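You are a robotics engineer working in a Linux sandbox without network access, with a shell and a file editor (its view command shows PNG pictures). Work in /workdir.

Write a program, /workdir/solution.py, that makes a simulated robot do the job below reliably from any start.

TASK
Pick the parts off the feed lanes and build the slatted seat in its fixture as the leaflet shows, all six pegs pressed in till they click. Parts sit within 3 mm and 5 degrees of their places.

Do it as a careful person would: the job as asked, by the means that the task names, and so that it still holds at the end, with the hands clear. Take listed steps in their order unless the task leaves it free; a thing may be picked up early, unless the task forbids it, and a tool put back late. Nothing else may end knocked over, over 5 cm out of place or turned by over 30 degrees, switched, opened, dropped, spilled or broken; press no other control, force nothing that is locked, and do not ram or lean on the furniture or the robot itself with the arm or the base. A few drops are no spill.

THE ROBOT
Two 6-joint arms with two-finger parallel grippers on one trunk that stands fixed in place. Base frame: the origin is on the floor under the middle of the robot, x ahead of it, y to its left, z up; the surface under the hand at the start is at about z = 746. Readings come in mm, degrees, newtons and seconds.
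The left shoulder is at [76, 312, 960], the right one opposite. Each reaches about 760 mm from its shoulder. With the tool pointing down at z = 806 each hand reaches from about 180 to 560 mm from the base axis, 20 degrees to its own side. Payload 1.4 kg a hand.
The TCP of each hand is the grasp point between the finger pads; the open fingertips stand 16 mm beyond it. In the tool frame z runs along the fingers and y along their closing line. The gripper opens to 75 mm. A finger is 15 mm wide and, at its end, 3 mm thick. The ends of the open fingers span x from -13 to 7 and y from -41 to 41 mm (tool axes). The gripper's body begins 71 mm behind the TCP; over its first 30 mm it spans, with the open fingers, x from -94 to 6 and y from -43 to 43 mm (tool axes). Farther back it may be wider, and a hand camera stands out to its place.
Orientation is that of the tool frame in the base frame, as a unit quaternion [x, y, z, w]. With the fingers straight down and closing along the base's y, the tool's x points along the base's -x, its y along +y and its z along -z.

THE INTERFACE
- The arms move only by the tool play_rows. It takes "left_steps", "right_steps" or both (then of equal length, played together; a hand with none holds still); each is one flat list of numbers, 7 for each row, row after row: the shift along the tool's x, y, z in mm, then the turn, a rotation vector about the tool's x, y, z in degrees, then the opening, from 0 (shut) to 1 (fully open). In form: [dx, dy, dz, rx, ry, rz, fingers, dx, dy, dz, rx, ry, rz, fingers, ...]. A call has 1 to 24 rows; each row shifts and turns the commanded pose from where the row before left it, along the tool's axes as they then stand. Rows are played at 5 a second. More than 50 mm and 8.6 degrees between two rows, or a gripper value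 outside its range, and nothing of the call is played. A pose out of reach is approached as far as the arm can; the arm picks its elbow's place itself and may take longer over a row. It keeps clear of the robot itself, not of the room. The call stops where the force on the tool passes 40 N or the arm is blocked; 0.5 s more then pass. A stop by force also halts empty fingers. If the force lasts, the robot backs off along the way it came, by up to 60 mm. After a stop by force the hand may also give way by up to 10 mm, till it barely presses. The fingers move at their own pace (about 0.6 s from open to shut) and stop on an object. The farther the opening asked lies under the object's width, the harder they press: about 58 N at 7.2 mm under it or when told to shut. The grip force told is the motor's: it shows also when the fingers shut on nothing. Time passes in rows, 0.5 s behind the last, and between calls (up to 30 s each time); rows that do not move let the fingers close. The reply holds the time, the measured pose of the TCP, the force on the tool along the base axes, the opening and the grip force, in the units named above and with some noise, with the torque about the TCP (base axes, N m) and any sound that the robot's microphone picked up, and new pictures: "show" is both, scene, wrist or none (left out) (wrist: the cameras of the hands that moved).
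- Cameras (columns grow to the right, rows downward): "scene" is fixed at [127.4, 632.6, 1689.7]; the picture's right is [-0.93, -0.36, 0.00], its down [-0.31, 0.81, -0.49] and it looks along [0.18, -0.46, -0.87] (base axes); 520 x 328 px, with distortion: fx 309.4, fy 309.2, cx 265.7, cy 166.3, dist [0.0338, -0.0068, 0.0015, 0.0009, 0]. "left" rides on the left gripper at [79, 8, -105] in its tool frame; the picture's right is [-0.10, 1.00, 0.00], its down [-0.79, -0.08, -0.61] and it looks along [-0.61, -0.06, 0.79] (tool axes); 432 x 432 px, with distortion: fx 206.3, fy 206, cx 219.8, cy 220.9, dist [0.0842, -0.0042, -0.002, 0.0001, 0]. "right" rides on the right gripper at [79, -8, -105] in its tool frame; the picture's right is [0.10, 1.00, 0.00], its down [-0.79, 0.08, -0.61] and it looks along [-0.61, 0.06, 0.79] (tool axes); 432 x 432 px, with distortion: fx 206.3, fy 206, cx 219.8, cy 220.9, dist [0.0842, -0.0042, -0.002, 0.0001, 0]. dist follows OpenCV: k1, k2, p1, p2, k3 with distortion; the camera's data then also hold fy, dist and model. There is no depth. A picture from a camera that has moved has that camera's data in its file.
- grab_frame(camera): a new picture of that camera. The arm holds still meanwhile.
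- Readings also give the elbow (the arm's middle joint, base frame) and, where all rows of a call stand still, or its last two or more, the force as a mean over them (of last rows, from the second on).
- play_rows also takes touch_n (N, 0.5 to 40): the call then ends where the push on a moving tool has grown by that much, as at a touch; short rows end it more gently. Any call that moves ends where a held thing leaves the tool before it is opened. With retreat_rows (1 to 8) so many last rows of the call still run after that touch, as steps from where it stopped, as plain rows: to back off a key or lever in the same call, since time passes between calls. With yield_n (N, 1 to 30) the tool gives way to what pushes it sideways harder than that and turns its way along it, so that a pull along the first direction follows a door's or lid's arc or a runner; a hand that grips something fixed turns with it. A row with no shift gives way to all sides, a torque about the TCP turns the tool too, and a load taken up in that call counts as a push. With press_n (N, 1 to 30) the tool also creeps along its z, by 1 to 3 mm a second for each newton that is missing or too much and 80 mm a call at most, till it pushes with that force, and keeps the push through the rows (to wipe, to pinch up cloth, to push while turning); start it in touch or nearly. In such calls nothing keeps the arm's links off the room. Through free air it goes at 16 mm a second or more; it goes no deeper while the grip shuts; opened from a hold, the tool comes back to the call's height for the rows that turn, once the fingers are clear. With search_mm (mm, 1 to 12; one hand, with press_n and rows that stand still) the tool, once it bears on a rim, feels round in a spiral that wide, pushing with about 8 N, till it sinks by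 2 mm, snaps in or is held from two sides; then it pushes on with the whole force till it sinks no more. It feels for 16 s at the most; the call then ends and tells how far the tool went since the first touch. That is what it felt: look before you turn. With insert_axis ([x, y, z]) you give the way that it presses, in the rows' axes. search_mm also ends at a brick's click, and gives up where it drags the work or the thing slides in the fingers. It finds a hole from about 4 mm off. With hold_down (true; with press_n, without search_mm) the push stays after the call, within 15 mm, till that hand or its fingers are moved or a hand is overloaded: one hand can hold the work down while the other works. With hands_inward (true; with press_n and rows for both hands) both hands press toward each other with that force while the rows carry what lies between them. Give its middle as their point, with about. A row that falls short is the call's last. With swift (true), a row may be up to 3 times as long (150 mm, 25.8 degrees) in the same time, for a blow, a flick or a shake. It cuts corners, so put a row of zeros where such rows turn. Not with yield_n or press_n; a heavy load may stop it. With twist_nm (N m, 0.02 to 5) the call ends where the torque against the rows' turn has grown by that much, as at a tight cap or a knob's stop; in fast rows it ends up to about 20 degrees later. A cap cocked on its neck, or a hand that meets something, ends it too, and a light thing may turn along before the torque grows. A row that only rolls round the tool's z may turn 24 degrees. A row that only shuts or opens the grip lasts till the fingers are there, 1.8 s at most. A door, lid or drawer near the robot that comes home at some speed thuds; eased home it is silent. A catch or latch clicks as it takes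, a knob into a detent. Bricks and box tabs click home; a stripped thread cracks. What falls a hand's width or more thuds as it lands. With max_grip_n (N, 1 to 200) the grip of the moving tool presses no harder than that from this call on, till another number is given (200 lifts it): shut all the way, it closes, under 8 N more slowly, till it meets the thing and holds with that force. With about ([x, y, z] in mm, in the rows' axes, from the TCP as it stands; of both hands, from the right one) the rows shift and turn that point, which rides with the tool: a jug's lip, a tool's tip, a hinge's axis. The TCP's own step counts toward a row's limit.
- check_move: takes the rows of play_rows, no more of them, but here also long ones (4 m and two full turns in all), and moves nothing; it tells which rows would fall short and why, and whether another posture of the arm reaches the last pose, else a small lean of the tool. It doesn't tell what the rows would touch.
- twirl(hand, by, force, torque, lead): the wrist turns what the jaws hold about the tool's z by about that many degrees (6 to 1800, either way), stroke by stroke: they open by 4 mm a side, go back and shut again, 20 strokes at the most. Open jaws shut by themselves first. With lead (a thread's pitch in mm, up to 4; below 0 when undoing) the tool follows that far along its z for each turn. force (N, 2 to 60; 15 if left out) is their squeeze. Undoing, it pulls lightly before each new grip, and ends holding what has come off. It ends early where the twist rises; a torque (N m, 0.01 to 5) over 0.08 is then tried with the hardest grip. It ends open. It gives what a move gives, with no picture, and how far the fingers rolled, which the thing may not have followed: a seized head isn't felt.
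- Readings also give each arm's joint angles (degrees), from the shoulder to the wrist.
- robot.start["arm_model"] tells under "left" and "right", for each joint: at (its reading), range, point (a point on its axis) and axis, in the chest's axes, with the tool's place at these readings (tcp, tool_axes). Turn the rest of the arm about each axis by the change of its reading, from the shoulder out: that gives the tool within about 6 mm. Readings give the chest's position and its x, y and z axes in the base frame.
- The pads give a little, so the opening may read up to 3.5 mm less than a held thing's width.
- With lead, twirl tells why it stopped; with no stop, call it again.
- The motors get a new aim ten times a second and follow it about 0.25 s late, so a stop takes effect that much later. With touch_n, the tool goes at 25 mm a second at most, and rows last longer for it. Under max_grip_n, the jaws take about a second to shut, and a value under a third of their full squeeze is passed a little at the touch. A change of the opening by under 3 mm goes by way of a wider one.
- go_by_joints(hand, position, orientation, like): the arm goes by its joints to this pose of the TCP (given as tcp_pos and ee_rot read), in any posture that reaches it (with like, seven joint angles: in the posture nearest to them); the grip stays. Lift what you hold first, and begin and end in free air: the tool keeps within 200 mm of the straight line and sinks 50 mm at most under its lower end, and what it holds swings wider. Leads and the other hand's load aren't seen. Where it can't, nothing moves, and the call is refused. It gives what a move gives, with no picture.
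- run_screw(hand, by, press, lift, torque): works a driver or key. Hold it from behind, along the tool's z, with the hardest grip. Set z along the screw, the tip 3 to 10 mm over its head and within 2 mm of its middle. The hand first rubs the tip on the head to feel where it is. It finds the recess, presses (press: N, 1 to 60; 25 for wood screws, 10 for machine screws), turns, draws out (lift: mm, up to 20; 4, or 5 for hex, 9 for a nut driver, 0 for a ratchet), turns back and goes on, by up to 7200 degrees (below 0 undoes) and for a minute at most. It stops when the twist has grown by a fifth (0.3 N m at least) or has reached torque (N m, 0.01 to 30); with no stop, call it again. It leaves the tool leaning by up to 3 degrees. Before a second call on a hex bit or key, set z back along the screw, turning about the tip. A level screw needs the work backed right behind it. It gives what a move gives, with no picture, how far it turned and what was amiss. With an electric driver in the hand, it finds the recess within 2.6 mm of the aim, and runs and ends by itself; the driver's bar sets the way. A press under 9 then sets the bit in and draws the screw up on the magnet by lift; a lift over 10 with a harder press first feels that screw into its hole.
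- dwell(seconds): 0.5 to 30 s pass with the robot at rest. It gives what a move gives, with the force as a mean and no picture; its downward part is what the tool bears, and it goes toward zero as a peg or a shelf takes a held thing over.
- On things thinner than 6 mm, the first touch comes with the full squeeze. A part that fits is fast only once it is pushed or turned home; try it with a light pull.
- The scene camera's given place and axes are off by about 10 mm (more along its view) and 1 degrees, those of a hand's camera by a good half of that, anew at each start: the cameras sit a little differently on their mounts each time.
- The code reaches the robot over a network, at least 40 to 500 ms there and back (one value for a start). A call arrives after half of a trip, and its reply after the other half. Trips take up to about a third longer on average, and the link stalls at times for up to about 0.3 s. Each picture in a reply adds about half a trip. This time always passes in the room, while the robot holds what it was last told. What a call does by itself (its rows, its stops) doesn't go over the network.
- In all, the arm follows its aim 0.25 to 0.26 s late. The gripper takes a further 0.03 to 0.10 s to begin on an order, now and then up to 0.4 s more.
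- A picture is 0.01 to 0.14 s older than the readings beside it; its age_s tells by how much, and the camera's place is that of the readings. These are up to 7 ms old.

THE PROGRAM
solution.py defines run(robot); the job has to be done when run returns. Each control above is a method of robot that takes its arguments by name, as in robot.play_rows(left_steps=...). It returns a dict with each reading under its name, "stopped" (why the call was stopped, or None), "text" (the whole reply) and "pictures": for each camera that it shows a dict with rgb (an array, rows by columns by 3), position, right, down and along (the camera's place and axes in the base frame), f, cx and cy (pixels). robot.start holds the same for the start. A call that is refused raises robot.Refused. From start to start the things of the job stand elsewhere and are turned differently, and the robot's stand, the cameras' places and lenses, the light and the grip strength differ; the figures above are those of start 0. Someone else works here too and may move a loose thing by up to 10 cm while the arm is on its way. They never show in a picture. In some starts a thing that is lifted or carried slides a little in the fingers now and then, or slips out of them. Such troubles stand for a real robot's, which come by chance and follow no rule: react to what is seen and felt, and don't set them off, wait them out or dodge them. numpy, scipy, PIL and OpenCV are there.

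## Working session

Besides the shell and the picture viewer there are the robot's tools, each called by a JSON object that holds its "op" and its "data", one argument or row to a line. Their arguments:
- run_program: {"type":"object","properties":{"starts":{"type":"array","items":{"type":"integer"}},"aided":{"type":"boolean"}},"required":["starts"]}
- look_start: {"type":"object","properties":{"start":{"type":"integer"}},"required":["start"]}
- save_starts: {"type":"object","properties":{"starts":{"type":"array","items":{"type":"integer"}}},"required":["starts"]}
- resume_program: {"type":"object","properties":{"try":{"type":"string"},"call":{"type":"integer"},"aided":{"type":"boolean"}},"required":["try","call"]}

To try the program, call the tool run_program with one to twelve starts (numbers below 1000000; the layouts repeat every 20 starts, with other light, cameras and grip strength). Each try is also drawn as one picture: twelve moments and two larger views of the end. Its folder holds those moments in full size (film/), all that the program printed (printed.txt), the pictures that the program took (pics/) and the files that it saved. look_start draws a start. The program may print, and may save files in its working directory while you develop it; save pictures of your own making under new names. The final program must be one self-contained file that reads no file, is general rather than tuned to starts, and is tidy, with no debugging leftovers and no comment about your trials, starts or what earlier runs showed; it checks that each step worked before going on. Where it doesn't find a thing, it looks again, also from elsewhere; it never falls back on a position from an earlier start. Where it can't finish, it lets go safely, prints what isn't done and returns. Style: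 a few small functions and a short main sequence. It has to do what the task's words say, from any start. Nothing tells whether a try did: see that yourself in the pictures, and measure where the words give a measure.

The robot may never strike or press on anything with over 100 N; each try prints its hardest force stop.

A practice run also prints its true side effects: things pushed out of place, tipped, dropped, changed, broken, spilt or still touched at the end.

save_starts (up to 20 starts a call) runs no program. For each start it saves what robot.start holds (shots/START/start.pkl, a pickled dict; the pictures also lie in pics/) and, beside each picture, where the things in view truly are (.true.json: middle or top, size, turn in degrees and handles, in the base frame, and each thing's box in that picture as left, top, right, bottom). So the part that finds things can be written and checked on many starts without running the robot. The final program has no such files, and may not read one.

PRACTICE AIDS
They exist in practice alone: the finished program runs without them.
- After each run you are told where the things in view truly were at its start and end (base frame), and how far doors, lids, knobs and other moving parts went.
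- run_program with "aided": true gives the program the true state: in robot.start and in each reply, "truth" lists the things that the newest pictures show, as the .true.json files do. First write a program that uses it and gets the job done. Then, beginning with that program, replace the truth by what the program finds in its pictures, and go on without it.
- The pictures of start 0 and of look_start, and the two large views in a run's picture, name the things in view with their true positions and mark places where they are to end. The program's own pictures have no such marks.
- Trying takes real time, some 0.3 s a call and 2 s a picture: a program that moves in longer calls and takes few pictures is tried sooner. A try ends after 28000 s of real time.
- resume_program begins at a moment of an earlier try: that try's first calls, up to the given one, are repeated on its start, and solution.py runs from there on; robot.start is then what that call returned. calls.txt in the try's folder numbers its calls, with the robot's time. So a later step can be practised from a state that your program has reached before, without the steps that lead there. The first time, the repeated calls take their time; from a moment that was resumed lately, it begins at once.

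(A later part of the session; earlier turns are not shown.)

```bash
cd /workdir; cat src/a_geom.py src/b_see.py
```

```text
"""Build the slatted seat: five slats, two side rails, two cross rails, six pegs.

Box models of the fixture and the parts are fitted to the edges in the wrist pictures. Each fit also
calibrates the arm that took the picture. Lengths are in mm, angles in degrees, poses are 4 x 4 matrices.
The world frame is that of the fixture: origin in the middle of its plate, x away from the robot, z up.
"""
import itertools

import cv2
import numpy as np
from scipy.optimize import linear_sum_assignment
from scipy.spatial.transform import Rotation

inv, norm = np.linalg.inv, np.linalg.norm


class Failed(Exception):
    """A step that cannot be finished."""


# ---------------------------------------------------------------- poses

def pose(x=0, y=0, z=0, rx=0, ry=0, rz=0):
    matrix = np.eye(4)
    matrix[:3, :3] = cv2.Rodrigues(np.radians([rx, ry, rz]))[0]
    matrix[:3, 3] = x, y, z
    return matrix


def twist(matrix):
    """The six numbers from which pose() makes this matrix."""
    return np.r_[matrix[:3, 3], Rotation.from_matrix(matrix[:3, :3]).as_rotvec(degrees=True)]


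def unit(vectors):
    return vectors / (norm(vectors, axis=-1, keepdims=True) + 1e-9)


def dot(a, b):
    return (a * b).sum(-1)


def apply(matrix, points):
    """Points moved by a pose, or by each pose of a stack."""
    shift = matrix[:3, 3] if matrix.ndim == 2 else matrix[..., None, :3, 3]
    return np.asarray(points, float) @ matrix[..., :3, :3].swapaxes(-1, -2) + shift


def adjoint(matrix):
    """Turns a small twist about the axes of this pose into one about the axes of its parent frame."""
    turn, out = matrix[:3, :3], np.zeros((6, 6))
    out[:3, :3] = out[3:, 3:] = turn
    out[:3, 3:] = np.radians(np.cross(matrix[:3, 3], turn.T).T)
    return out


def spread(*sigma):
    return np.diag(np.square(sigma, dtype=float))


def between(start, end, share):
    step = twist(inv(start) @ end)
    return start @ pose(*step * share)


def grid(*axes):
    return np.array(list(itertools.product(*axes)), float)


def poses(twists):
    out = np.tile(np.eye(4), twists.shape[:-1] + (1, 1))
    out[..., :3, :3].flat = Rotation.from_rotvec(twists[..., 3:].reshape(-1, 3), degrees=True).as_matrix()
    out[..., :3, 3] = twists[..., :3]
    return out


def about(point, turns):
    """Turns about the world's axes, made about this point instead of the origin."""
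    return pose(*point) @ turns @ pose(*-point)


def raised(at, height):
    return pose(z=height) @ at


def backed(tool, by):
    return tool @ pose(z=-by)


DOWN = pose(ry=180)


# ---------------------------------------------------------------- shapes

def box(x0, x1, y0, y1, z0, z1):
    return np.sort([[x0, y0, z0], [x1, y1, z1]], axis=0).astype(float)


def inside(boxes, points):
    return ((points[:, None] > boxes[:, 0]) & (points[:, None] < boxes[:, 1])).all(2).any(1)


def free_sight(boxes, eye, points):
    """How far the eye sees toward each point before it meets one of the boxes."""
    ray = unit(points - eye)
    ray[abs(ray) < 1e-9] = 1e-9
    a, b = (boxes[:, 0] - eye) / ray[:, None], (boxes[:, 1] - eye) / ray[:, None]
    enter, leave = np.minimum(a, b).max(2), np.maximum(a, b).min(2)
    return np.where((enter < leave) & (leave > 0), enter, np.inf).min(1)


def hidden(boxes, eye, points):
    """Which points lie behind one of the boxes."""
    return free_sight(boxes, eye, points) < norm(points - eye, axis=1) - 0.8


def box_edges(boxes, fillet, pitch=5):
    """Samples on the outer edges of a body made of boxes: point, direction, the two faces' normals, fillet."""
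    axes, out = np.eye(3), []
    for (low, high), a, i, j in itertools.product(boxes, range(3), (0, 1), (0, 1)):
        u, v = (a + 1) % 3, (a + 2) % 3
        one, two = axes[u] * (2 * i - 1), axes[v] * (2 * j - 1)
        count = max(1, round((high[a] - low[a]) / pitch))
        for k in range(count):
            point = low + (high - low) * (axes[a] * (k + 0.5) / count + axes[u] * i + axes[v] * j)
            if not inside(boxes, point + 0.1 * np.array([one - two, two - one, one + two])).any():
                out.append((point, axes[a], one, two, fillet))
    return out


def rim_edges(x, z, radius, face=1, fillet=0, count=14):
    """Samples round a level circle: the mouth of a hole, or with a fillet the end of a cylinder."""
    out = []
    for angle in np.arange(count) * 2 * np.pi / count:
        radial, up = np.array([np.cos(angle), np.sin(angle), 0]), np.array([0, 0, face])
        out.append(([x, 0, z] + radius * radial, np.cross([0, 0, 1], radial), up, radial if fillet else up, fillet))
    return out


def outline_edge(point, along, radius=0):
    """A sample that is in sight from all sides: on a plain line, or on the flank of a cylinder round it."""
    return point, along, np.zeros(3), np.zeros(3), radius


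class Shape:
    def __init__(self, boxes, edges, bright=False):
        self.boxes, self.bright = np.array(boxes).reshape(-1, 2, 3), bright
        self.points, self.along, self.one, self.two, self.fillet = (np.array(column, float) for column in zip(*edges))
        self.corners = grid(*zip(self.points.min(0), self.points.max(0)))


def bar(size, notch_at, notch_width, notch_depth, holes):
    """A part along x with two notches in its top, or with a negative depth in its underside."""
    length, width, height = np.array(size) / 2
    cuts = [-length, *np.sort([s * notch_at + t * notch_width / 2 for s in (-1, 1) for t in (-1, 1)]), length]
    thin = (-height, height - notch_depth) if notch_depth > 0 else (-height - notch_depth, height)
    boxes = np.array([box(a, b, -width, width, *(thin if k % 2 else (-height, height)))
                      for k, (a, b) in enumerate(zip(cuts, cuts[1:]))])
    rims = [rim_edges(x, z, 5.35, face) for x in holes
            for z, face in zip(thin if abs(x) == notch_at else (-height, height), (-1, 1))]
    shape = Shape(boxes, box_edges(boxes, 0.7) + sum(rims, []))
    shape.size, shape.holes = np.array(size, float), holes
    return shape


def fixture_shape():
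    boxes = []
    for s in (-1, 1):
        boxes += [box(x - 7.7, x + 7.7, s * 112, s * 134, 0, 8.4) for x in (-87, -29, 29, 87)]
        boxes += [box(s * 137.4, s * 151.1, y - 20, y + 20, 0, 23.7) for y in (-90, 90)]
        boxes += [box(-136.5, 136.5, s * 140.3, s * 153, 0, 8.6)]
    return Shape(boxes, box_edges(np.array(boxes), 1.8, 4), bright=True)


def stand_shape():
    """The peg rack behind the fixture and the end walls of the feed lanes."""
    boxes = np.array([box(204, 237.2, -135.5, 135.5, -11, 27.6),
                      box(146.5, 171.2, -440, -168, -11, 70.3), box(146.5, 171.2, 168, 530, -11, 70.3)])
    return Shape(boxes, [edge for edge in box_edges(boxes, 1, 8) if edge[0][0] > 200 or edge[0][2] > 69])


def leaflet_shape():
    """The leaflet's front page, with x up the page and z out of it, and the room behind it."""
    page = box_edges(box(0, 297, -210, 210, -0.3, 0)[None], 0, 8)
    return Shape([box(0, 297, -210, 210, -150, -0.3)], page, bright=True)


def peg_shape():
    """A peg along z, with the middle of its head at the origin."""
    boxes, edges = [], rim_edges(0, -40, 4.8, -1, 0.7, 12) + rim_edges(0, -5, 9, -1, 0.7, 28) + rim_edges(0, 5, 9, 1, 0.7, 28)
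    for low, high, r in ((-40, -5, 4.8), (-5, 5, 9)):
        boxes += [box(-r * np.cos(a), r * np.cos(a), -r * np.sin(a), r * np.sin(a), low, high) for a in (0.3, 0.79, 1.27)]
        edges += [outline_edge([0, 0, z], [0, 0, way], r) for z in np.arange(low + 1.5, high - 1, 1.5) for way in (-1, 1)]
    return Shape(boxes, edges)


FINGER_OUTSIDE = np.array([[7, 21.3, -45.1], [7, 14.7, -29.3], [7, 7.1, -11], [7, 4.3, 4.8], [7, 2.9, 12.6]])
FINGER_BACK = np.array([[-6.3, 0, 14.9], [-17.2, 0, 2.5], [-25.2, 0, -9.7], [-36.2, 0, -26.4]])
FINGER_TIP = np.array([[6.5, 0.2, 16.2], [6.5, 1.6, 16.2]])
FINGER_ROOT = np.array([[7, 23, -62], [7, 0, -62], [-62, 0, -62]])


def finger_line(line, opening, side):
    return (line + [0, opening / 2, 0]) * [1, side, 1]


def finger_shape(opening):
    """The outline of both fingers as the hand's camera sees it, in the tool frame."""
    edges = []
    for side, line in itertools.product((-1, 1), (FINGER_OUTSIDE, FINGER_BACK, FINGER_TIP)):
        line = finger_line(line, opening, side)
        edges += [outline_edge(a + t * (b - a), unit(b - a))
                  for a, b in zip(line, line[1:]) for t in (0.1, 0.3, 0.5, 0.7, 0.9)]
    return Shape([], edges)


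FIXTURE, STAND, LEAFLET, PEG = fixture_shape(), stand_shape(), leaflet_shape(), peg_shape()
SHAPES = {"pale slat": bar((280, 42, 18), 90, 28, 5, (-90, 90)),
          "brown slat": bar((280, 42, 18), 90, 28, 5, ()),
          "side rail": bar((274, 27, 28), 116, 33, 10, (-116, 0, 116)),
          "cross rail": bar((262, 32, 19), 90, 28, -9, (-90, 90))}
TABLE = -10.0


# ---------------------------------------------------------------- seeing

class Thing:
    """A shape with a pose and its covariance. The pose of a held thing is kept in the camera's frame."""

    def __init__(self, kind, shape, at, cov, held=False, support=0.0, samples=0):
        self.kind, self.shape, self.pose, self.cov, self.held = kind, shape, at, cov, held
        self.support, self.samples, self.matched, self.clicked = support, samples, 0, False


class View:
    """A picture, with the pose of its camera in the world and that pose's covariance.

    Colours are balanced on the grey gripper, which fills the middle of the picture's lower edge.
    """

    def __init__(self, picture, camera, cov):
        self.rgb, self.pose, self.cov = picture["rgb"].astype(np.float32), camera, cov
        self.lens = np.array([[picture["f"], 0, picture["cx"]], [0, picture["fy"], picture["cy"]], [0, 0, 1]])
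        self.dist = np.array(picture["dist"], float)
        self.smooth = cv2.GaussianBlur(self.rgb, (0, 0), 0.6)
        self.clear = np.zeros(self.rgb.shape[:2], np.float32)
        self.clear[4:-4, 4:-4] = 1
        red, green, blue = np.moveaxis(self.smooth / unit(self.rgb[-30:, 150:-150].mean((0, 1))) / 3 ** 0.5, 2, 0)
        self.redness = cv2.GaussianBlur((red - green) / (red + green + 20), (0, 0), 1.5).astype(np.float32)
        self.warm = cv2.blur((red - blue) / (red + blue + 20), (3, 3)) > 0.06

    def project(self, points):
        """Pixels of points given in the camera's frame."""
        depth = np.maximum(points[..., 2], 1)
        x, y = points[..., 0] / depth, points[..., 1] / depth
        r2, (k1, k2, p1, p2) = np.minimum(x * x + y * y, 4), self.dist[:4]
        scale = 1 + k1 * r2 + k2 * r2 * r2
        x, y = x * scale + 2 * p1 * x * y + p2 * (r2 + 2 * x * x), y * scale + p1 * (r2 + 2 * y * y) + 2 * p2 * x * y
        return np.stack([x, y], -1) * np.diag(self.lens)[:2] + self.lens[:2, 2]

    def pixels(self, points):
        return self.project(apply(inv(self.pose), points))

    def rays(self, pixels):
        flat = cv2.undistortPoints(np.vstack([[0.0, 0.0], pixels])[:, None], self.lens, self.dist)[1:, 0]
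        return np.c_[flat, np.ones(len(flat))] @ self.pose[:3, :3].T

    def on_level(self, pixels, height):
        rays, eye = self.rays(pixels), self.pose[:3, 3]
        return eye + rays * (height - eye[2]) / rays[:, 2:]

    def mask_hand(self, mount, opening):
        outline = lambda points: np.round(self.project(apply(inv(mount), points))).astype(np.int32)
        for side in (-1, 1):
            edge = np.vstack([FINGER_ROOT[:1], FINGER_OUTSIDE, FINGER_TIP[::-1], FINGER_BACK, FINGER_ROOT[2:]])
            cv2.fillPoly(self.clear, [outline(finger_line(edge, opening, side))], 0)
        root = outline([[7, y, -52] for y in (-70, 0, 70)])
        cv2.fillPoly(self.clear, [np.vstack([root, [[root[2, 0], 999], [root[0, 0], 999]]]).astype(np.int32)], 0)
        self.clear = cv2.erode(self.clear, np.ones((5, 5)))

    def seen_from(self, thing):
        return thing.pose if thing.held else inv(self.pose) @ thing.pose


def sample(image, pixels):
    pixels = pixels.astype(np.float32)
    flat = pixels.reshape(pixels.shape[0], -1, 2)
    out = cv2.remap(image, flat[..., 0], flat[..., 1], cv2.INTER_LINEAR)
    return out.reshape(pixels.shape[:-1] + image.shape[2:])


def project_edges(view, shape, places, pick=slice(None)):
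    """For each place of the shape before the camera: its edge samples, their pixels, outward normals and weights."""
    turn, shift = places[:, :3, :3], places[:, None, :3, 3]
    along, one, two, corner = shape.along[pick], shape.one[pick], shape.two[pick], (shape.one + shape.two)[pick]
    sight = unit(-shift @ turn - shape.points[pick])
    least, most = np.sort([dot(sight, one), dot(sight, two)], axis=0)
    contour = (least < 0) & (most > 0.08) | ~corner.any(1)
    crease = (least > 0.15) & (corner[:, 2] > 0 if shape.bright else True)
    aside = unit(np.cross(along, sight))
    aside *= np.where(dot(aside, corner) < 0, -1, 1)[..., None]
    points = shape.points[pick] + shape.fillet[pick, None] * (np.where(crease[..., None], unit(corner), aside) - corner)
    at = lambda p: apply(places, p)
    pixels = view.project(at(points))
    step, outward = (view.project(at(points + way)) - pixels for way in (0.5 * along, corner * [0.3, 0.3, 0]))
    normal = unit(step)[..., ::-1] * [1, -1]
    normal *= np.where(dot(outward, normal) < 0, -1, 1)[..., None]
    in_sight = (norm(step, axis=-1) > 0.1) & (at(points)[..., 2] > 15) & (sample(view.clear, pixels) > 0.9)
    return points, pixels, normal, (contour + 0.6 * crease) * in_sight


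def rate(view, shape, places, blur, most=160):
    """How well the picture's edges agree with the shape at each of these places before the camera."""
    image = cv2.GaussianBlur(np.sqrt(view.rgb + 10), (0, 0), blur)
    gx, gy = (cv2.Sobel(image, -1, *order) * blur for order in ((1, 0), (0, 1)))
    pick = np.random.default_rng(0).permutation(len(shape.points))[:most * 3]
    scores = []
    for chunk in np.array_split(places, len(places) // 400 + 1):
        _, pixels, normal, weight = project_edges(view, shape, chunk, pick)
        x, y, nx, ny = sample(gx, pixels), sample(gy, pixels), normal[..., :1], normal[..., 1:]
        across, along = x * nx + y * ny, norm(x * ny - y * nx, axis=-1)
        across = np.maximum(-across.sum(-1), 0) / 3 ** 0.5 if shape.bright else norm(across, axis=-1)
        scores.append(((np.sqrt(across) - np.sqrt(along)) * weight).sum(1) / (weight.sum(1) + 0.08 * len(pick)))
    return np.concatenate(scores)


def find_edges(view, shape, pixels, normal, reach):
    """The offset along each normal to the likeliest edge in the picture, and that edge's strength."""
    steps = np.arange(-int(2.5 * reach + 1.5) - 0.5, int(2.5 * reach + 1.5) + 0.6, 0.5)
    line = pixels[:, None] + normal[:, None] * steps[:, None]
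    profile = sum(sample(view.smooth, line + k * normal[:, None, ::-1] * [1, -1]) for k in (-1, 0, 1)) / 3
    slope, steps = profile[:, 2:] - profile[:, :-2], steps[2:-2]
    slope = np.maximum(-slope.mean(2), 0) if shape.bright else norm(slope, axis=2) / 3 ** 0.5
    before, here, after = slope[:, :-2], slope[:, 1:-1], slope[:, 2:]
    peak = (here >= before) & (here > after) & (here > (12 if shape.bright else 3.5))
    best = (np.arange(len(here)), (peak * np.sqrt(here) * np.exp(-0.5 * (steps / reach) ** 2)).argmax(1))
    fine = 0.25 * (before - after)[best] / np.minimum((before - 2 * here + after)[best], -1e-6)
    return steps[best[1]] + fine, (here * peak)[best]


def match(view, thing, things, reach):
    """Pair the thing's visible edge samples with edges in the picture."""
    place = view.seen_from(thing)
    points, pixels, normal, weight = (a[0] for a in project_edges(view, thing.shape, place[None]))
    index, lifted = np.flatnonzero(weight), points + thing.shape.fillet[:, None] * (thing.shape.one + thing.shape.two)
    for other in things:
        if len(index) and len(other.shape.boxes):
            back = inv(view.seen_from(other))
            index = index[~hidden(other.shape.boxes, back[:3, 3], apply(back @ place, lifted[index]))]
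    thing.samples, thing.support, thing.matched = len(index), 0.0, 0
    if len(index) < 6:
        return None
    offset, strength = find_edges(view, thing.shape, pixels[index], normal[index], reach)
    met = (strength > 0) & (abs(offset) < 0.9)
    thing.support, thing.matched = np.average(met, weights=weight[index] ** 3), met.sum()
    found = pixels[index] + normal[index] * offset[:, None]
    return points[index], found, normal[index], weight[index] * np.minimum(strength / 20, 1)


def linearise(view, place, points, found, normal):
    """The pixel errors of matched samples, and their derivatives by a twist of the thing."""
    error = lambda p: dot(view.project(apply(place, p)) - found, normal)
    now = error(points)
    by_shift = np.array([error(points + 0.01 * axis) - now for axis in np.eye(3)]).T / 0.01
    return now, np.c_[by_shift, np.radians(np.cross(points, by_shift))]


def fit(view, things, reaches=(3, 2, 1.5, 1, 1), scenery=()):
    """Move the camera and the things, each within its covariance, until their edges lie on the picture's."""
    items = [view, *things]
    first, prior = [inv(item.pose) for item in items], [inv(item.cov) for item in items]
    for reach in reaches:
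        matches = [match(view, thing, [*things, *scenery], reach) for thing in things]
        for _ in range(2):
            info, pull = np.zeros((len(items) * 6,) * 2), np.zeros(len(items) * 6)
            for k, item in enumerate(items):
                own = np.arange(6) + 6 * k
                info[np.ix_(own, own)] += prior[k]
                pull[own] += prior[k] @ twist(first[k] @ item.pose)
                if k and matches[k - 1]:
                    place = view.seen_from(item)
                    error, slope = linearise(view, place, *matches[k - 1][:3])
                    slope = np.c_[-slope @ adjoint(inv(place)) * (not item.held), slope]
                    weight, both = matches[k - 1][3] / (1 + (2 * error / reach) ** 2), np.r_[0:6, own]
                    info[np.ix_(both, both)] += slope.T @ (slope * weight[:, None])
                    pull[both] += slope.T @ (weight * error)
            for item, step in zip(items, -np.linalg.solve(info, pull).reshape(-1, 6)):
                item.pose = item.pose @ pose(*step)
    cov = inv(info)
    for k, item in enumerate(items):
        item.cov = cov[6 * k:6 * k + 6, 6 * k:6 * k + 6]
```

```bash
cd /workdir; cat src/d_survey.py
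```

```text
# ---------------------------------------------------------------- the cell

SLOTS = {"pale slat": [pose(x, 0, 9, rz=90) for x in (-116, 0, 116)],
         "brown slat": [pose(x, 0, 9, rz=90) for x in (-58, 58)],
         "side rail": [pose(0, y, 27) for y in (-90, 90)],
         "cross rail": [pose(x, 0, 31.5, rz=90) for x in (-116, 116)],
         "peg": [pose(x, y, 46) for x in (116, 0, -116) for y in (-90, 90)]}
GROUND = np.array([box(-900, 900, -900, 900, -99, TABLE), box(-151, 151, -160, 160, -99, 0),
                   *(box(x0, x1, *lane, -99, top) for lane in ((-440, -168), (168, 510))
                     for x0, x1, top in ((-171, -146, 70), (-126, -111, 40), (111, 126, 40), (-146, 146, -4)))])
FACES = poses(grid(*[[0]] * 3, (0, 90, 180, 270), [0], [0]))
RIGID = spread(*[1e-3] * 6)
CARRY = 140
JOLTED = spread(2, 1.5, 2, 3, 1, 0.7)
PEG_SPREAD = spread(3, 3, 1.5, 2.5, 2.5, 0.01)
PEG_BODY = np.array([point for point in grid(*[np.linspace(-8, 8, 7)] * 2, np.arange(-39, 5, 2.7))
                     if norm(point[:2]) < (9 if point[2] > -5 else 4.8)])
NUDGES = poses(grid(*[range(-4, 5, 2)] * 2, *[[0]] * 4))


class Cell:
    """The arms and all that is known to lie on the table."""

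    def __init__(self, robot):
        self.robot, self.arms = robot, [Arm(robot, "right"), Arm(robot, "left")]
        self.fixed = [Thing("fixture", FIXTURE, np.eye(4), RIGID), Thing("stand", STAND, np.eye(4), RIGID)]
        self.loose, self.placed, self.rests, self.setbacks, self.busy = [], [], [], 0, self.arms[0]

    def things(self, but=None):
        return [thing for thing in self.fixed + self.placed + self.loose if thing is not but]

    def all(self, kind):
        return [thing for thing in self.loose if thing.kind == kind]

    def free_slots(self, kind):
        return [slot for slot in SLOTS[kind] if apart(slot, [thing for thing in self.placed if thing.kind == kind])]

    def missing(self, kind):
        return len(self.all(kind)) < len(self.free_slots(kind))

    def forget(self, thing):
        self.loose = [other for other in self.loose if other is not thing]

    def unclicked(self):
        return [thing for thing in self.placed if thing.kind == "peg" and not thing.clicked]

    def doubt(self, *shape):
        """Random costs that grow with each step that gained nothing, so that a plan that failed is not made again."""
        return np.random.default_rng(self.setbacks).random(shape) * self.setbacks

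    def look(self, arm, reaches=(3, 2, 1.5, 1, 1), view=None):
        """Take a picture, and correct the arm's calibration and the things' poses by it."""
        view = view or arm.view()
        things, farthest = self.things() + [arm.load] * bool(arm.load), {"leaflet": 0, "peg": 240}
        fit(view, [thing for thing in things if norm(view.seen_from(thing)[:3, 3]) < farthest.get(thing.kind, 999)], reaches)
        arm.calibration.update(view)
        return view


def apart(at, things, gap=40):
    return all(norm((at - thing.pose)[:3, 3]) > gap for thing in things)


def gaps(boxes, points):
    """The distance from each point to the nearest box, negative inside."""
    beyond = np.maximum(boxes[:, 0] - points[:, None], points[:, None] - boxes[:, 1])
    return (norm(np.maximum(beyond, 0), axis=2) + np.minimum(beyond.max(2), 0)).min(1)


def room(points, things, enough=12):
    """The free space round each point, counted up to what is enough."""
    flat = points.reshape(-1, 3)
    free = np.full(len(flat), float(enough))
    for boxes, at in [*((part[None], np.eye(4)) for part in GROUND), *((t.shape.boxes, t.pose) for t in things)]:
        local = apply(inv(at), flat)
        near = ((local > boxes.min((0, 1)) - enough) & (local < boxes.max((0, 1)) + enough)).all(1)
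        free[near] = np.minimum(free[near], gaps(boxes, local[near]))
    return free.reshape(points.shape[:-1])


def hand_points(arm, opening):
    """Points on the outside of the fingers, the gripper's body and its camera, in the tool frame."""
    points = []
    for z in (16, 12, 7, 1, -6, -14, -23, -32, -38, -44, -54):
        thick = np.interp(-z, (-16, -13, -5, 11, 29, 45, 62), (2.5, 3, 4.3, 7.1, 14.7, 21.3, 23))
        back = np.interp(-z, (-16, -2.5, 10, 26, 38, 44), (-6, -17, -25, -36, -62, -94))
        for x, y in ((7, 0), (7, thick), (back / 2, 0), (back / 2, 0.8 * thick), (back, 0), (back, 0.5 * thick)):
            points += [(x, side * (opening / 2 + y), z) for side in (-1, 1)]
    return np.vstack([points, grid((-94, -60, -27, 6), (-44, -22, 0, 22, 44), (-62, -95, -130)),
                      grid((61, 77, 94), 8 * arm.side + np.array([-15, 0, 15]), (-106, -123, -140))])


def travel(arm, goal):
    """Go up to the carrying height, over, and stop above the goal."""
    here = arm.tool()
    if here[2, 3] < CARRY - 15:
        arm.move(arm.within_reach(raised(here, CARRY - here[2, 3])))
    arm.swing(arm.within_reach(raised(goal, max(CARRY - goal[2, 3], 0))))


def park(arm):
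    goal = arm.calibration.base @ pose(270, 400 * arm.side, 970) @ DOWN
    if norm((goal - arm.tool())[:3, 3]) > 40:
        travel(arm, goal)


def make_way(cell, arm):
    """Give the table to this arm."""
    cell.busy = arm
    for other in cell.arms:
        if other is not arm:
            park(other)


# ---------------------------------------------------------------- finding the work

def calibrate_mount(arm, pictures):
    """Find the camera's place on the hand from the fingers' outline, which is the same in all pictures."""
    view = View({**pictures[0], "rgb": np.mean([p["rgb"] for p in pictures], axis=0)}, np.eye(4), RIGID)
    shape, steps = finger_shape(arm.opening), np.arange(-12, 12.1, 1.5)
    places = poses(grid(steps, steps, 2 * steps, [0], [0], [0])) @ inv(arm.mount)
    fingers = Thing("fingers", shape, places[rate(view, shape, places, 1.5).argmax()], spread(4, 4, 4, 0.5, 0.5, 0.5), True)
    fit(view, [fingers], (3, 2, 2, 1.5, 1, 1, 1))
    print("mount", twist(inv(fingers.pose)), fingers.support) #D
    arm.calibration.mount = inv(fingers.pose)


def merit(thing):
    return thing.support * thing.samples / (thing.samples + 20)


def best_fit(view, kind, shape, places, cov, blur=1.2, reaches=(3, 2, 1.5, 1, 1), tries=3, scenery=()):
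    """Fit a thing from the best rated of these places in the world, and return the best fit."""
    places, results = inv(view.pose) @ places, []
    for index in np.argsort(-rate(view, shape, places, blur))[:tries]:
        results.append(Thing(kind, shape, places[index], cov, True))
        fit(view, results[-1:], reaches, scenery)
    best = max(results, key=merit)
    return Thing(kind, shape, view.pose @ best.pose, cov, False, best.support, best.samples)


def refind(view, thing, places, cov, scenery):
    """Move the thing to one of these places, if it fits the view clearly better there than where it is."""
    here = view.pose @ view.seen_from(thing)
    stays = best_fit(view, thing.kind, thing.shape, here[None], thing.cov, scenery=scenery)
    moved = best_fit(view, thing.kind, thing.shape, places, cov, scenery=scenery)
    print("  refind", thing.kind, twist(inv(here) @ moved.pose), round(merit(stays), 2), round(merit(moved), 2), "JUMP" * int(merit(moved) > merit(stays) + 0.13)) #D
    if merit(moved) > merit(stays) + 0.13:
        thing.pose, thing.cov = inv(view.pose) @ moved.pose if thing.held else moved.pose, cov


def plate_contrast(view, places):
    """How much brighter the fixture's blocks are than its plate, if it lay at each of these places."""
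    grey = view.smooth.min(2)
    at = lambda points: view.project(apply(inv(view.pose) @ places, points))
    blocks = np.vstack([FIXTURE.boxes.mean(1), grid((-100, -50, 50, 100), (-146, 146), [8])])
    white = sample(cv2.blur(cv2.dilate(grey, np.ones((5, 5))), (5, 5)), at(blocks))
    dark = sample(grey * view.clear, at(grid(range(-120, 121, 40), range(-90, 91, 45), [0])))
    return white.mean(1) - np.where(dark > 0, dark, 130).mean(1)


def spot_fixture(view):
    places = poses(grid(range(250, 560, 10), range(-120, 220, 10), (730, 750, 770), [0], [0], range(-16, 17, 4)))
    score, steps = plate_contrast(view, places), np.arange(-8, 9, 4)
    for _ in range(4):
        best = places[score.argmax()]
        score[norm((places - best)[:, :2, 3], axis=1) < 21] = -np.inf
        near = best @ poses(grid(steps, steps, 2 * steps, steps / 2, steps / 2, steps / 2))
        near = near[np.argsort(-plate_contrast(view, near))[:3000]]
        found = best_fit(view, "fixture", FIXTURE, near, spread(20, 20, 20, 4, 4, 4), 2, (5, 4, 3, 2, 1.5, 1, 1), 4)
        if found.support > 0.66 and found.samples > 150:
            return found.pose
    return None


def find_fixture(arm):
    """Look over the table for the fixture, and put the world frame on it. Returns the view, placed in that frame."""
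    for x, y, z in ((290, 70, 990), (370, 70, 970), (220, 0, 990), (290, 220, 990)):
        arm.swing(pose(x, y * arm.side, z) @ DOWN)
        view = arm.view()
        seen = spot_fixture(view)
        if seen is not None:
            arm.calibration.base = inv(pose(*seen[:2, 3], 750))
            view.pose, view.cov = inv(seen) @ view.pose, spread(1, 1, 1, 0.2, 0.2, 0.2)
            return view
    raise Failed("the fixture was not found")


def calibrate(cell, arm):
    """Find the fixture, and calibrate the arm and its camera on views of it."""
    first, joints, shots = find_fixture(arm), arm.joints, []
    for goal in (pose(-30, 60 * arm.side, 170), pose(-10, 20 * arm.side, 140, rz=-75 * arm.side),
                 pose(-45, 200 * arm.side, 190, rx=15), pose(-45, 120 * arm.side, 150, rx=-15)):
        arm.swing(arm.within_reach(goal @ DOWN))
        shots.append((arm.picture(), arm.joints))
    calibrate_mount(arm, [picture for picture, _ in shots])
    arm.calibration.predict(joints)
    arm.calibration.update(first)
    for shot in shots:
        cell.look(arm, (4, 3, 2, 1.5, 1, 1), arm.view(*shot))


def lowest_edge(shape, at):
    corners = apply(at, shape.corners)
    return corners[np.argsort(corners[:, 2])[:2]]


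def lane_pose(shape, x, y, roll=45):
    """Where a part lies in V-shaped rests whose bottom is at that y."""
    return pose(*[x, y, 20] - lowest_edge(shape, pose(rx=roll)).mean(0), rx=roll)


def in_lane(part):
    """Whether the part lies top up in the rests of a lane."""
    ends = lowest_edge(part.shape, part.pose)
    return abs(ends[:, 2] - 20).max() < 6 and np.ptp(ends[:, 1]) < 15 and abs(part.pose[2, 2] - 0.7) < 0.15


def redness_of(view, part):
    pixels = view.pixels(apply(part.pose, [[x, 0, part.shape.size[2] / 2] for x in range(-70, 71, 10)]))[None]
    return np.median(np.append(sample(view.redness, pixels)[sample(view.clear, pixels) > 0], 0))


def spot_parts(view, side):
    """Fits of all kinds of parts to what this view shows of the lane at that side, each with its score."""
    places, found = grid(range(-12, 13, 6), side * np.arange(170, 540, 2.0)), []
    for kind in ("pale slat", "side rail", "cross rail"):
        trials = np.array([lane_pose(SHAPES[kind], *place) for place in places])
        score = rate(view, SHAPES[kind], inv(view.pose) @ trials, 1.2)
        for _ in range(7):
            best = score.argmax()
            score[abs(places[:, 1] - places[best, 1]) < 20] = -np.inf
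            part = best_fit(view, kind, SHAPES[kind], trials[[best]], spread(4, 3, 3, 1.5, 0.7, 0.7))
            red, (aside, _, depth) = redness_of(view, part), view.seen_from(part)[:3, 3]
            if red > 0.11 and kind == "pale slat":
                part.kind, part.shape = "brown slat", SHAPES["brown slat"]
            if merit(part) > 0.68 and red > 0.01 and (red > 0.11) == (part.kind == "brown slat"):
                found.append((merit(part) - 0.3 * abs(aside) / depth, part))
    return found


def spot_leaflet(view):
    places = poses(grid(range(240, 420, 8), range(-200, 200, 12), [TABLE], [0], [0], range(-18, 19, 6))) @ pose(ry=-63)
    return best_fit(view, "leaflet", LEAFLET, places, spread(2, 10, 10, 4, 1, 2), 3, (6, 4, 3, 2, 1.5, 1))


def covered(view, points, things):
    """Whether one of the points is hidden behind one of the things."""
    points = np.vstack([view.pose[:3, 3], points])
    return any(hidden(thing.shape.boxes, *np.split(apply(inv(thing.pose), points), [1])).any() for thing in things)


def in_sight(view, points, things):
    """Whether the view shows all these points, and from near by."""
    near = norm(points[0] - view.pose[:3, 3]) < 400
    return near and sample(view.clear, view.pixels([points])).min() > 0.9 and not covered(view, points, things)


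def head_missing(view, peg, things):
    """Whether the view shows that there is no peg's head where this one's should be."""
    head = peg.pose[:3, 3] + grid((-3, 3), (-3, 3), [0])
    return sample(view.redness, view.pixels([head])).max() < 0.05 and in_sight(view, head, things)


def landing(view, pixel, gap, things):
    """The first point on the pixel's ray that comes that near to anything."""
    ray = view.pose[:3, 3] + unit(view.rays([pixel])) * np.arange(60, 600, 1.5)[:, None]
    return ray[np.argmax(room(ray, things) < gap)]


def accounted_for(view, mask, things, kinds):
    """Those pixels of the mask in which the nearest thing is of one of these kinds."""
    eye, ends = view.pose[:3, 3], view.pose[:3, 3] + view.rays(np.argwhere(mask)[:, ::-1])
    things = [thing for thing in things if thing.kind != "stand"]
    depths = [free_sight(thing.shape.boxes + np.array([[-2], [2]]) * (thing.kind in kinds),
                         apply(inv(thing.pose), eye), apply(inv(thing.pose), ends)) for thing in things]
    known = mask.copy()
    known[mask] = np.array([False] + [thing.kind in kinds for thing in things])[np.argmin([np.full(len(ends), 900), *depths], 0)]
    return known


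def votes_of(view, colour, things, kinds):
    """A map from -1 to 1 of how much the view has of a colour, which counts little on known things of these kinds."""
    return np.float32(np.where(accounted_for(view, colour * view.clear > 0, things, kinds), 0.25, colour) * view.clear)


def red_cover(view, votes, places):
    """How well a peg at each of these places would fill a red patch of the view."""
    pixels = view.pixels(apply(places, PEG_BODY))
    return sample(votes, pixels).mean(1) * np.sqrt(norm(pixels - pixels.mean(1, keepdims=True), axis=2).mean(1))


def lying_peg(head, maps, things):
    """Search for the pose of a peg that lies with its head about there and best fills the red patches of the views."""
    maps, rng = [pair for pair in maps if in_sight(pair[0], head[None], things)], np.random.default_rng(0)
    places = np.array([pose(*head, rz=turn) @ pose(ry=tilt) for turn in range(0, 360, 6) for tilt in (60, 72, 84)])
    for size in (4, 4, 3, 2, 1, 0):
        free = room(apply(places, [[0, 0, 0], [0, 0, -37]]), things, 16)
        score = sum(red_cover(*pair, places) for pair in maps) - abs(free - [9, 4]) @ [0.15, 0.15]
        steps = size * rng.normal(size=(400, 6)) * [1, 1, 1, 2, 2, 0]
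        places = np.tile(places[np.argsort(-score)[:20]], (20, 1, 1)) @ poses(steps)
    return places[:3]


def spot_pegs(view, votes, maps, things):
    """Fits of a standing or lying peg to each dark red patch of the view that the things do not account for."""
    red, pegs = np.uint8((votes > 0.42) & (view.smooth[..., 1] < 140)), []
    thickness = cv2.GaussianBlur(cv2.distanceTransform(red, cv2.DIST_L2, 5), (0, 0), 1.5)
    for pixel in np.argwhere((thickness > 1) & (thickness == cv2.dilate(thickness, np.ones((15, 15)))))[:, ::-1]:
        hit, standing, fits = landing(view, pixel, 0, things)[None], view.on_level([pixel], TABLE + 40)[0], []
        if norm(standing - view.pose[:3, 3]) > 400:
            continue
        if not covered(view, standing, things) and room(standing - [0, 0, 30], things) > 2:
            fits.append(best_fit(view, "peg", PEG, pose(*standing) @ NUDGES, PEG_SPREAD, scenery=things))
        printed = any(gaps(t.shape.boxes, apply(inv(t.pose), hit)) < 4 for t in things if t.kind == "leaflet")
        if not printed and not any(merit(peg) > 0.6 for peg in fits):
            places = lying_peg(landing(view, pixel, 9, things), maps, things)
            fits.append(best_fit(view, "peg", PEG, places, PEG_SPREAD / 3, scenery=things))
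        pegs += sorted(((merit(peg) * (0.85 + 0.15 * peg.pose[2, 2]), peg) for peg in fits), key=lambda fit: fit[0])[-1:]
    return pegs


def add_pegs(cell, views, least):
    """Add the missing pegs, as far as these views show them with at least that score and agree on them."""
    things = cell.things()
    maps = [(view, votes_of(view, np.clip(view.redness / 0.06 - 1, -1, 1), things, ("brown slat", "peg"))) for view in views]
    for score, peg in sorted((fit for pair in maps for fit in spot_pegs(*pair, maps, things)), key=lambda fit: -fit[0]):
        new = apart(peg.pose, [other for other in cell.things() if other.kind == "peg"], 14)
        if score > least and new and cell.missing("peg") and not any(head_missing(view, peg, cell.things()) for view in views):
            cell.loose.append(peg)
            print("peg", round(score, 2), twist(peg.pose)) #D


def wood_map(view, things):
    """Votes for wood that the things do not account for. Glare may be wood too, where nothing white lies."""
    colour, glare, eye = np.where(view.warm, 1, -1), view.smooth[..., 0] > 248, view.pose[:3, 3]
    white = np.vstack([GROUND[2:], STAND.boxes, FIXTURE.boxes]) + [[-3], [3]]
    elsewhere = free_sight(white, eye, eye + view.rays(np.argwhere(glare)[:, ::-1])) > 900
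    colour[glare] = elsewhere | (view.smooth[glare, 2] < 245)
    return votes_of(view, colour, things, [*SLOTS, "leaflet"])


def wood_votes(maps, points):
    return sum(sample(votes, view.pixels(points)) for view, votes in maps)


def wood_cover(shape, places, maps, body):
    """How well a part at each of these places would fill a strip of wood, up to that strip's ends."""
    beyond = wood_votes(maps, apply(places, grid((-0.6, -0.54, 0.54, 0.6), [0], [0]) * shape.size))
    return wood_votes(maps, apply(places, body)).mean(1) - 0.3 * beyond.clip(0).mean(1)


def stray_places(shape, maps, things, rng, count=30000):
    """Random poses of a part that run through spots where the views agree on wood, the best first."""
    spots = grid(range(-200, 300, 8), range(-480, 560, 8), range(0, 90, 10))
    spots = spots[np.argsort(-wood_votes(maps, spots.reshape(-1, 9, 3)).ravel())[:3000]]
    spots = rng.choice(spots[np.argsort(room(spots, things) < 4, kind="stable")[:600]], count)
    places = poses(np.c_[spots, np.zeros((count, 2)), rng.uniform(0, 180, count)])
    places = places @ poses(rng.normal(size=(count, 6)) * [0, 0, 0, 0, 8, 0])
    places = places @ poses(rng.uniform(-1, 1, (count, 6)) * [120, 0, 0, 180, 0, 0])
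    return places[np.argsort(-wood_cover(shape, places, maps, grid(np.linspace(-120, 120, 8), [0], [0])))]


def narrow_down(shape, places, maps, things, rng, sizes, count):
    """Search on from the best of these places, in ever smaller random steps, for the poses that suit the views."""
    body = grid(np.linspace(-0.47, 0.47, 10), (-0.35, 0.35), (-0.3, 0.3)) * shape.size
    for size in sizes:
        steps = size * rng.normal(size=(count, 6)) * [4, 0.7, 0.9, 3, 0.5, 0.4]
        places = np.vstack([places, rng.choice(places, count) @ poses(steps)])
        free = room(apply(places, body), things)
        score = (wood_cover(shape, places, maps, body) + 0.5 * free.clip(max=0).mean(1) - 0.03 * free.min(1).clip(5)
                 + sum(rate(view, shape, inv(view.pose) @ places, 1 + size / 2, 50) for view, _ in maps))
        places = places[np.argsort(-score)[:count // 30]]
    return places


def fit_to_views(kind, at, views, things):
    """Fit a part to all these views. Returns the evidence for it, and the part."""
    part, fits = Thing(kind, SHAPES[kind], at, JOLTED), []
    for view in views * 2:
        fits.append(Thing(kind, part.shape, inv(view.pose) @ part.pose, part.cov + JOLTED / 6, True))
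        fit(view, fits[-1:], scenery=things)
        part.pose, part.cov = view.pose @ fits[-1].pose, fits[-1].cov
    matched, part.samples = np.sum([(one.matched, one.samples) for one in fits[len(views):]], axis=0)
    part.support = matched / (part.samples + 1)
    sunk = (room(apply(part.pose, [*part.shape.corners, *part.shape.boxes.mean(1)]), things) + 1.5).clip(max=0).sum()
    return matched - 0.4 * part.samples + 5 * sunk, part


def spot_stray(kind, views, things, rng):
    """The best fit of a part, in any pose, to wood that the things do not account for."""
    maps = [(view, wood_map(view, things)) for view in views]
    places = stray_places(SHAPES[kind], maps, things, rng)[:2000]
    middles = places[None, :, :3, 3]
    maps.sort(key=lambda pair: norm(middles - pair[0].pose[:3, 3]) / (sample(pair[0].clear, pair[0].pixels(middles)).mean() + 0.1))
    line = narrow_down(SHAPES[kind], places, maps[:4], things, rng, (4, 4, 3), 900)[0]
    places = line @ poses(grid(range(-90, 91, 4), [0], [0], (-20, -10, 0, 10, 20), [0], [0]))
    fits = [fit_to_views(kind, at, [view for view, _ in maps[:4]], things) for face in FACES
            for at in narrow_down(SHAPES[kind], places @ face, maps[:4], things, rng, (2, 2, 1, 1), 240)[::4]]
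    print("stray", kind, [int(fit[0]) for fit in fits], *[(twist(p.pose), round(merit(p), 2)) for p in [max(fits, key=lambda fit: fit[0])[1]]]) #D
    return max(fits, key=lambda fit: fit[0])[1]


def look_over(cell, at):
    """Look down on both ends of a part at this pose. Returns the views."""
    arm, views = cell.arms[int(at[1, 3] > -50)], []
    make_way(cell, arm)
    for x, y, _ in apply(at, [[-90, 0, 0], [90, 0, 0]]):
        travel(arm, pose(np.clip(x + 15, -100, 200), y, CARRY + 10) @ DOWN)
        views.append(cell.look(arm))
    return views


def add_stray(cell, kind, views, least):
    """Search the views for a part that lies astray, look at it from near by, and add it if all the views agree."""
    rng = np.random.default_rng(cell.setbacks)
    part = spot_stray(kind, views, cell.things(), rng)
    if merit(part) < 0.35:
        return
    part = spot_stray(kind, views + look_over(cell, part.pose), cell.things(), rng)
    print("! stray", kind, twist(part.pose), merit(part), _true(cell, part)) #D
    if merit(part) > least and room(apply(part.pose, part.shape.boxes.mean(1)), cell.things()).mean() > 3:
        cell.loose.append(part)


def survey(cell, arm, shift):
    """Look over the arm's feed lane and add the parts in it, then look over its half of the table. Returns the views."""
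    make_way(cell, arm)
    views = []
    for y in (335, 215, 50) if arm.side > 0 else (-370, -270, -90):
        travel(arm, pose(-45 + shift, y + shift, 190, rx=15) @ DOWN)
        views.append(cell.look(arm, (4, 3, 2, 1.5, 1, 1)))
    parts = [fit for view in views[:2] for fit in spot_parts(view, arm.side)] if any(map(cell.missing, SHAPES)) else []
    for score, part in sorted(parts, key=lambda fit: -fit[0]):
        if apart(part.pose, cell.loose) and cell.missing(part.kind):
            cell.loose.append(part)
            cell.rests.append(lowest_edge(part.shape, part.pose)[:, 1].mean())
            print("part", part.kind, round(score, 2), round(merit(part), 2), twist(part.pose), cell.rests[-1]) #D
    for x, y, turn, lean in ((170, 90, 0, 20), (170, 270, 0, 20), (215, 270, 100, 0)):
        travel(arm, pose(x + shift, (y - 2 * shift) * arm.side, 150, rz=turn * arm.side) @ DOWN @ pose(ry=-lean))
        views.append(cell.look(arm, (5, 4, 3, 2, 1.5, 1, 1)))
    return views


def take_stock(cell, scene):
    """Find all that is still to be built in, looking again from elsewhere while something is missing.

    The scene is the pose of the hand that worked last: what it lost is likely to lie there.
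    """
    for shift, least in ((0, 0.52), (25, 0.48), (-25, 0.42)):
        if not any(map(cell.missing, SLOTS)):
            return
        views = [view for arm in cell.arms for view in survey(cell, arm, shift)]
        views += look_over(cell, scene @ pose(rz=2 * shift))
        if not cell.all("leaflet"):
            leaflet = max(map(spot_leaflet, views[3::6]), key=merit)
            cell.loose += [leaflet] * int(merit(leaflet) > 0.5)
            print("leaflet", twist(leaflet.pose @ pose(ry=63)), merit(leaflet)) #D
        for kind in filter(cell.missing, SHAPES):
            add_stray(cell, kind, views, least + 0.22)
        if cell.missing("peg"):
            add_pegs(cell, views, least)
        print("stock", [len(cell.all(kind)) - len(cell.free_slots(kind)) for kind in SLOTS]) #D
```

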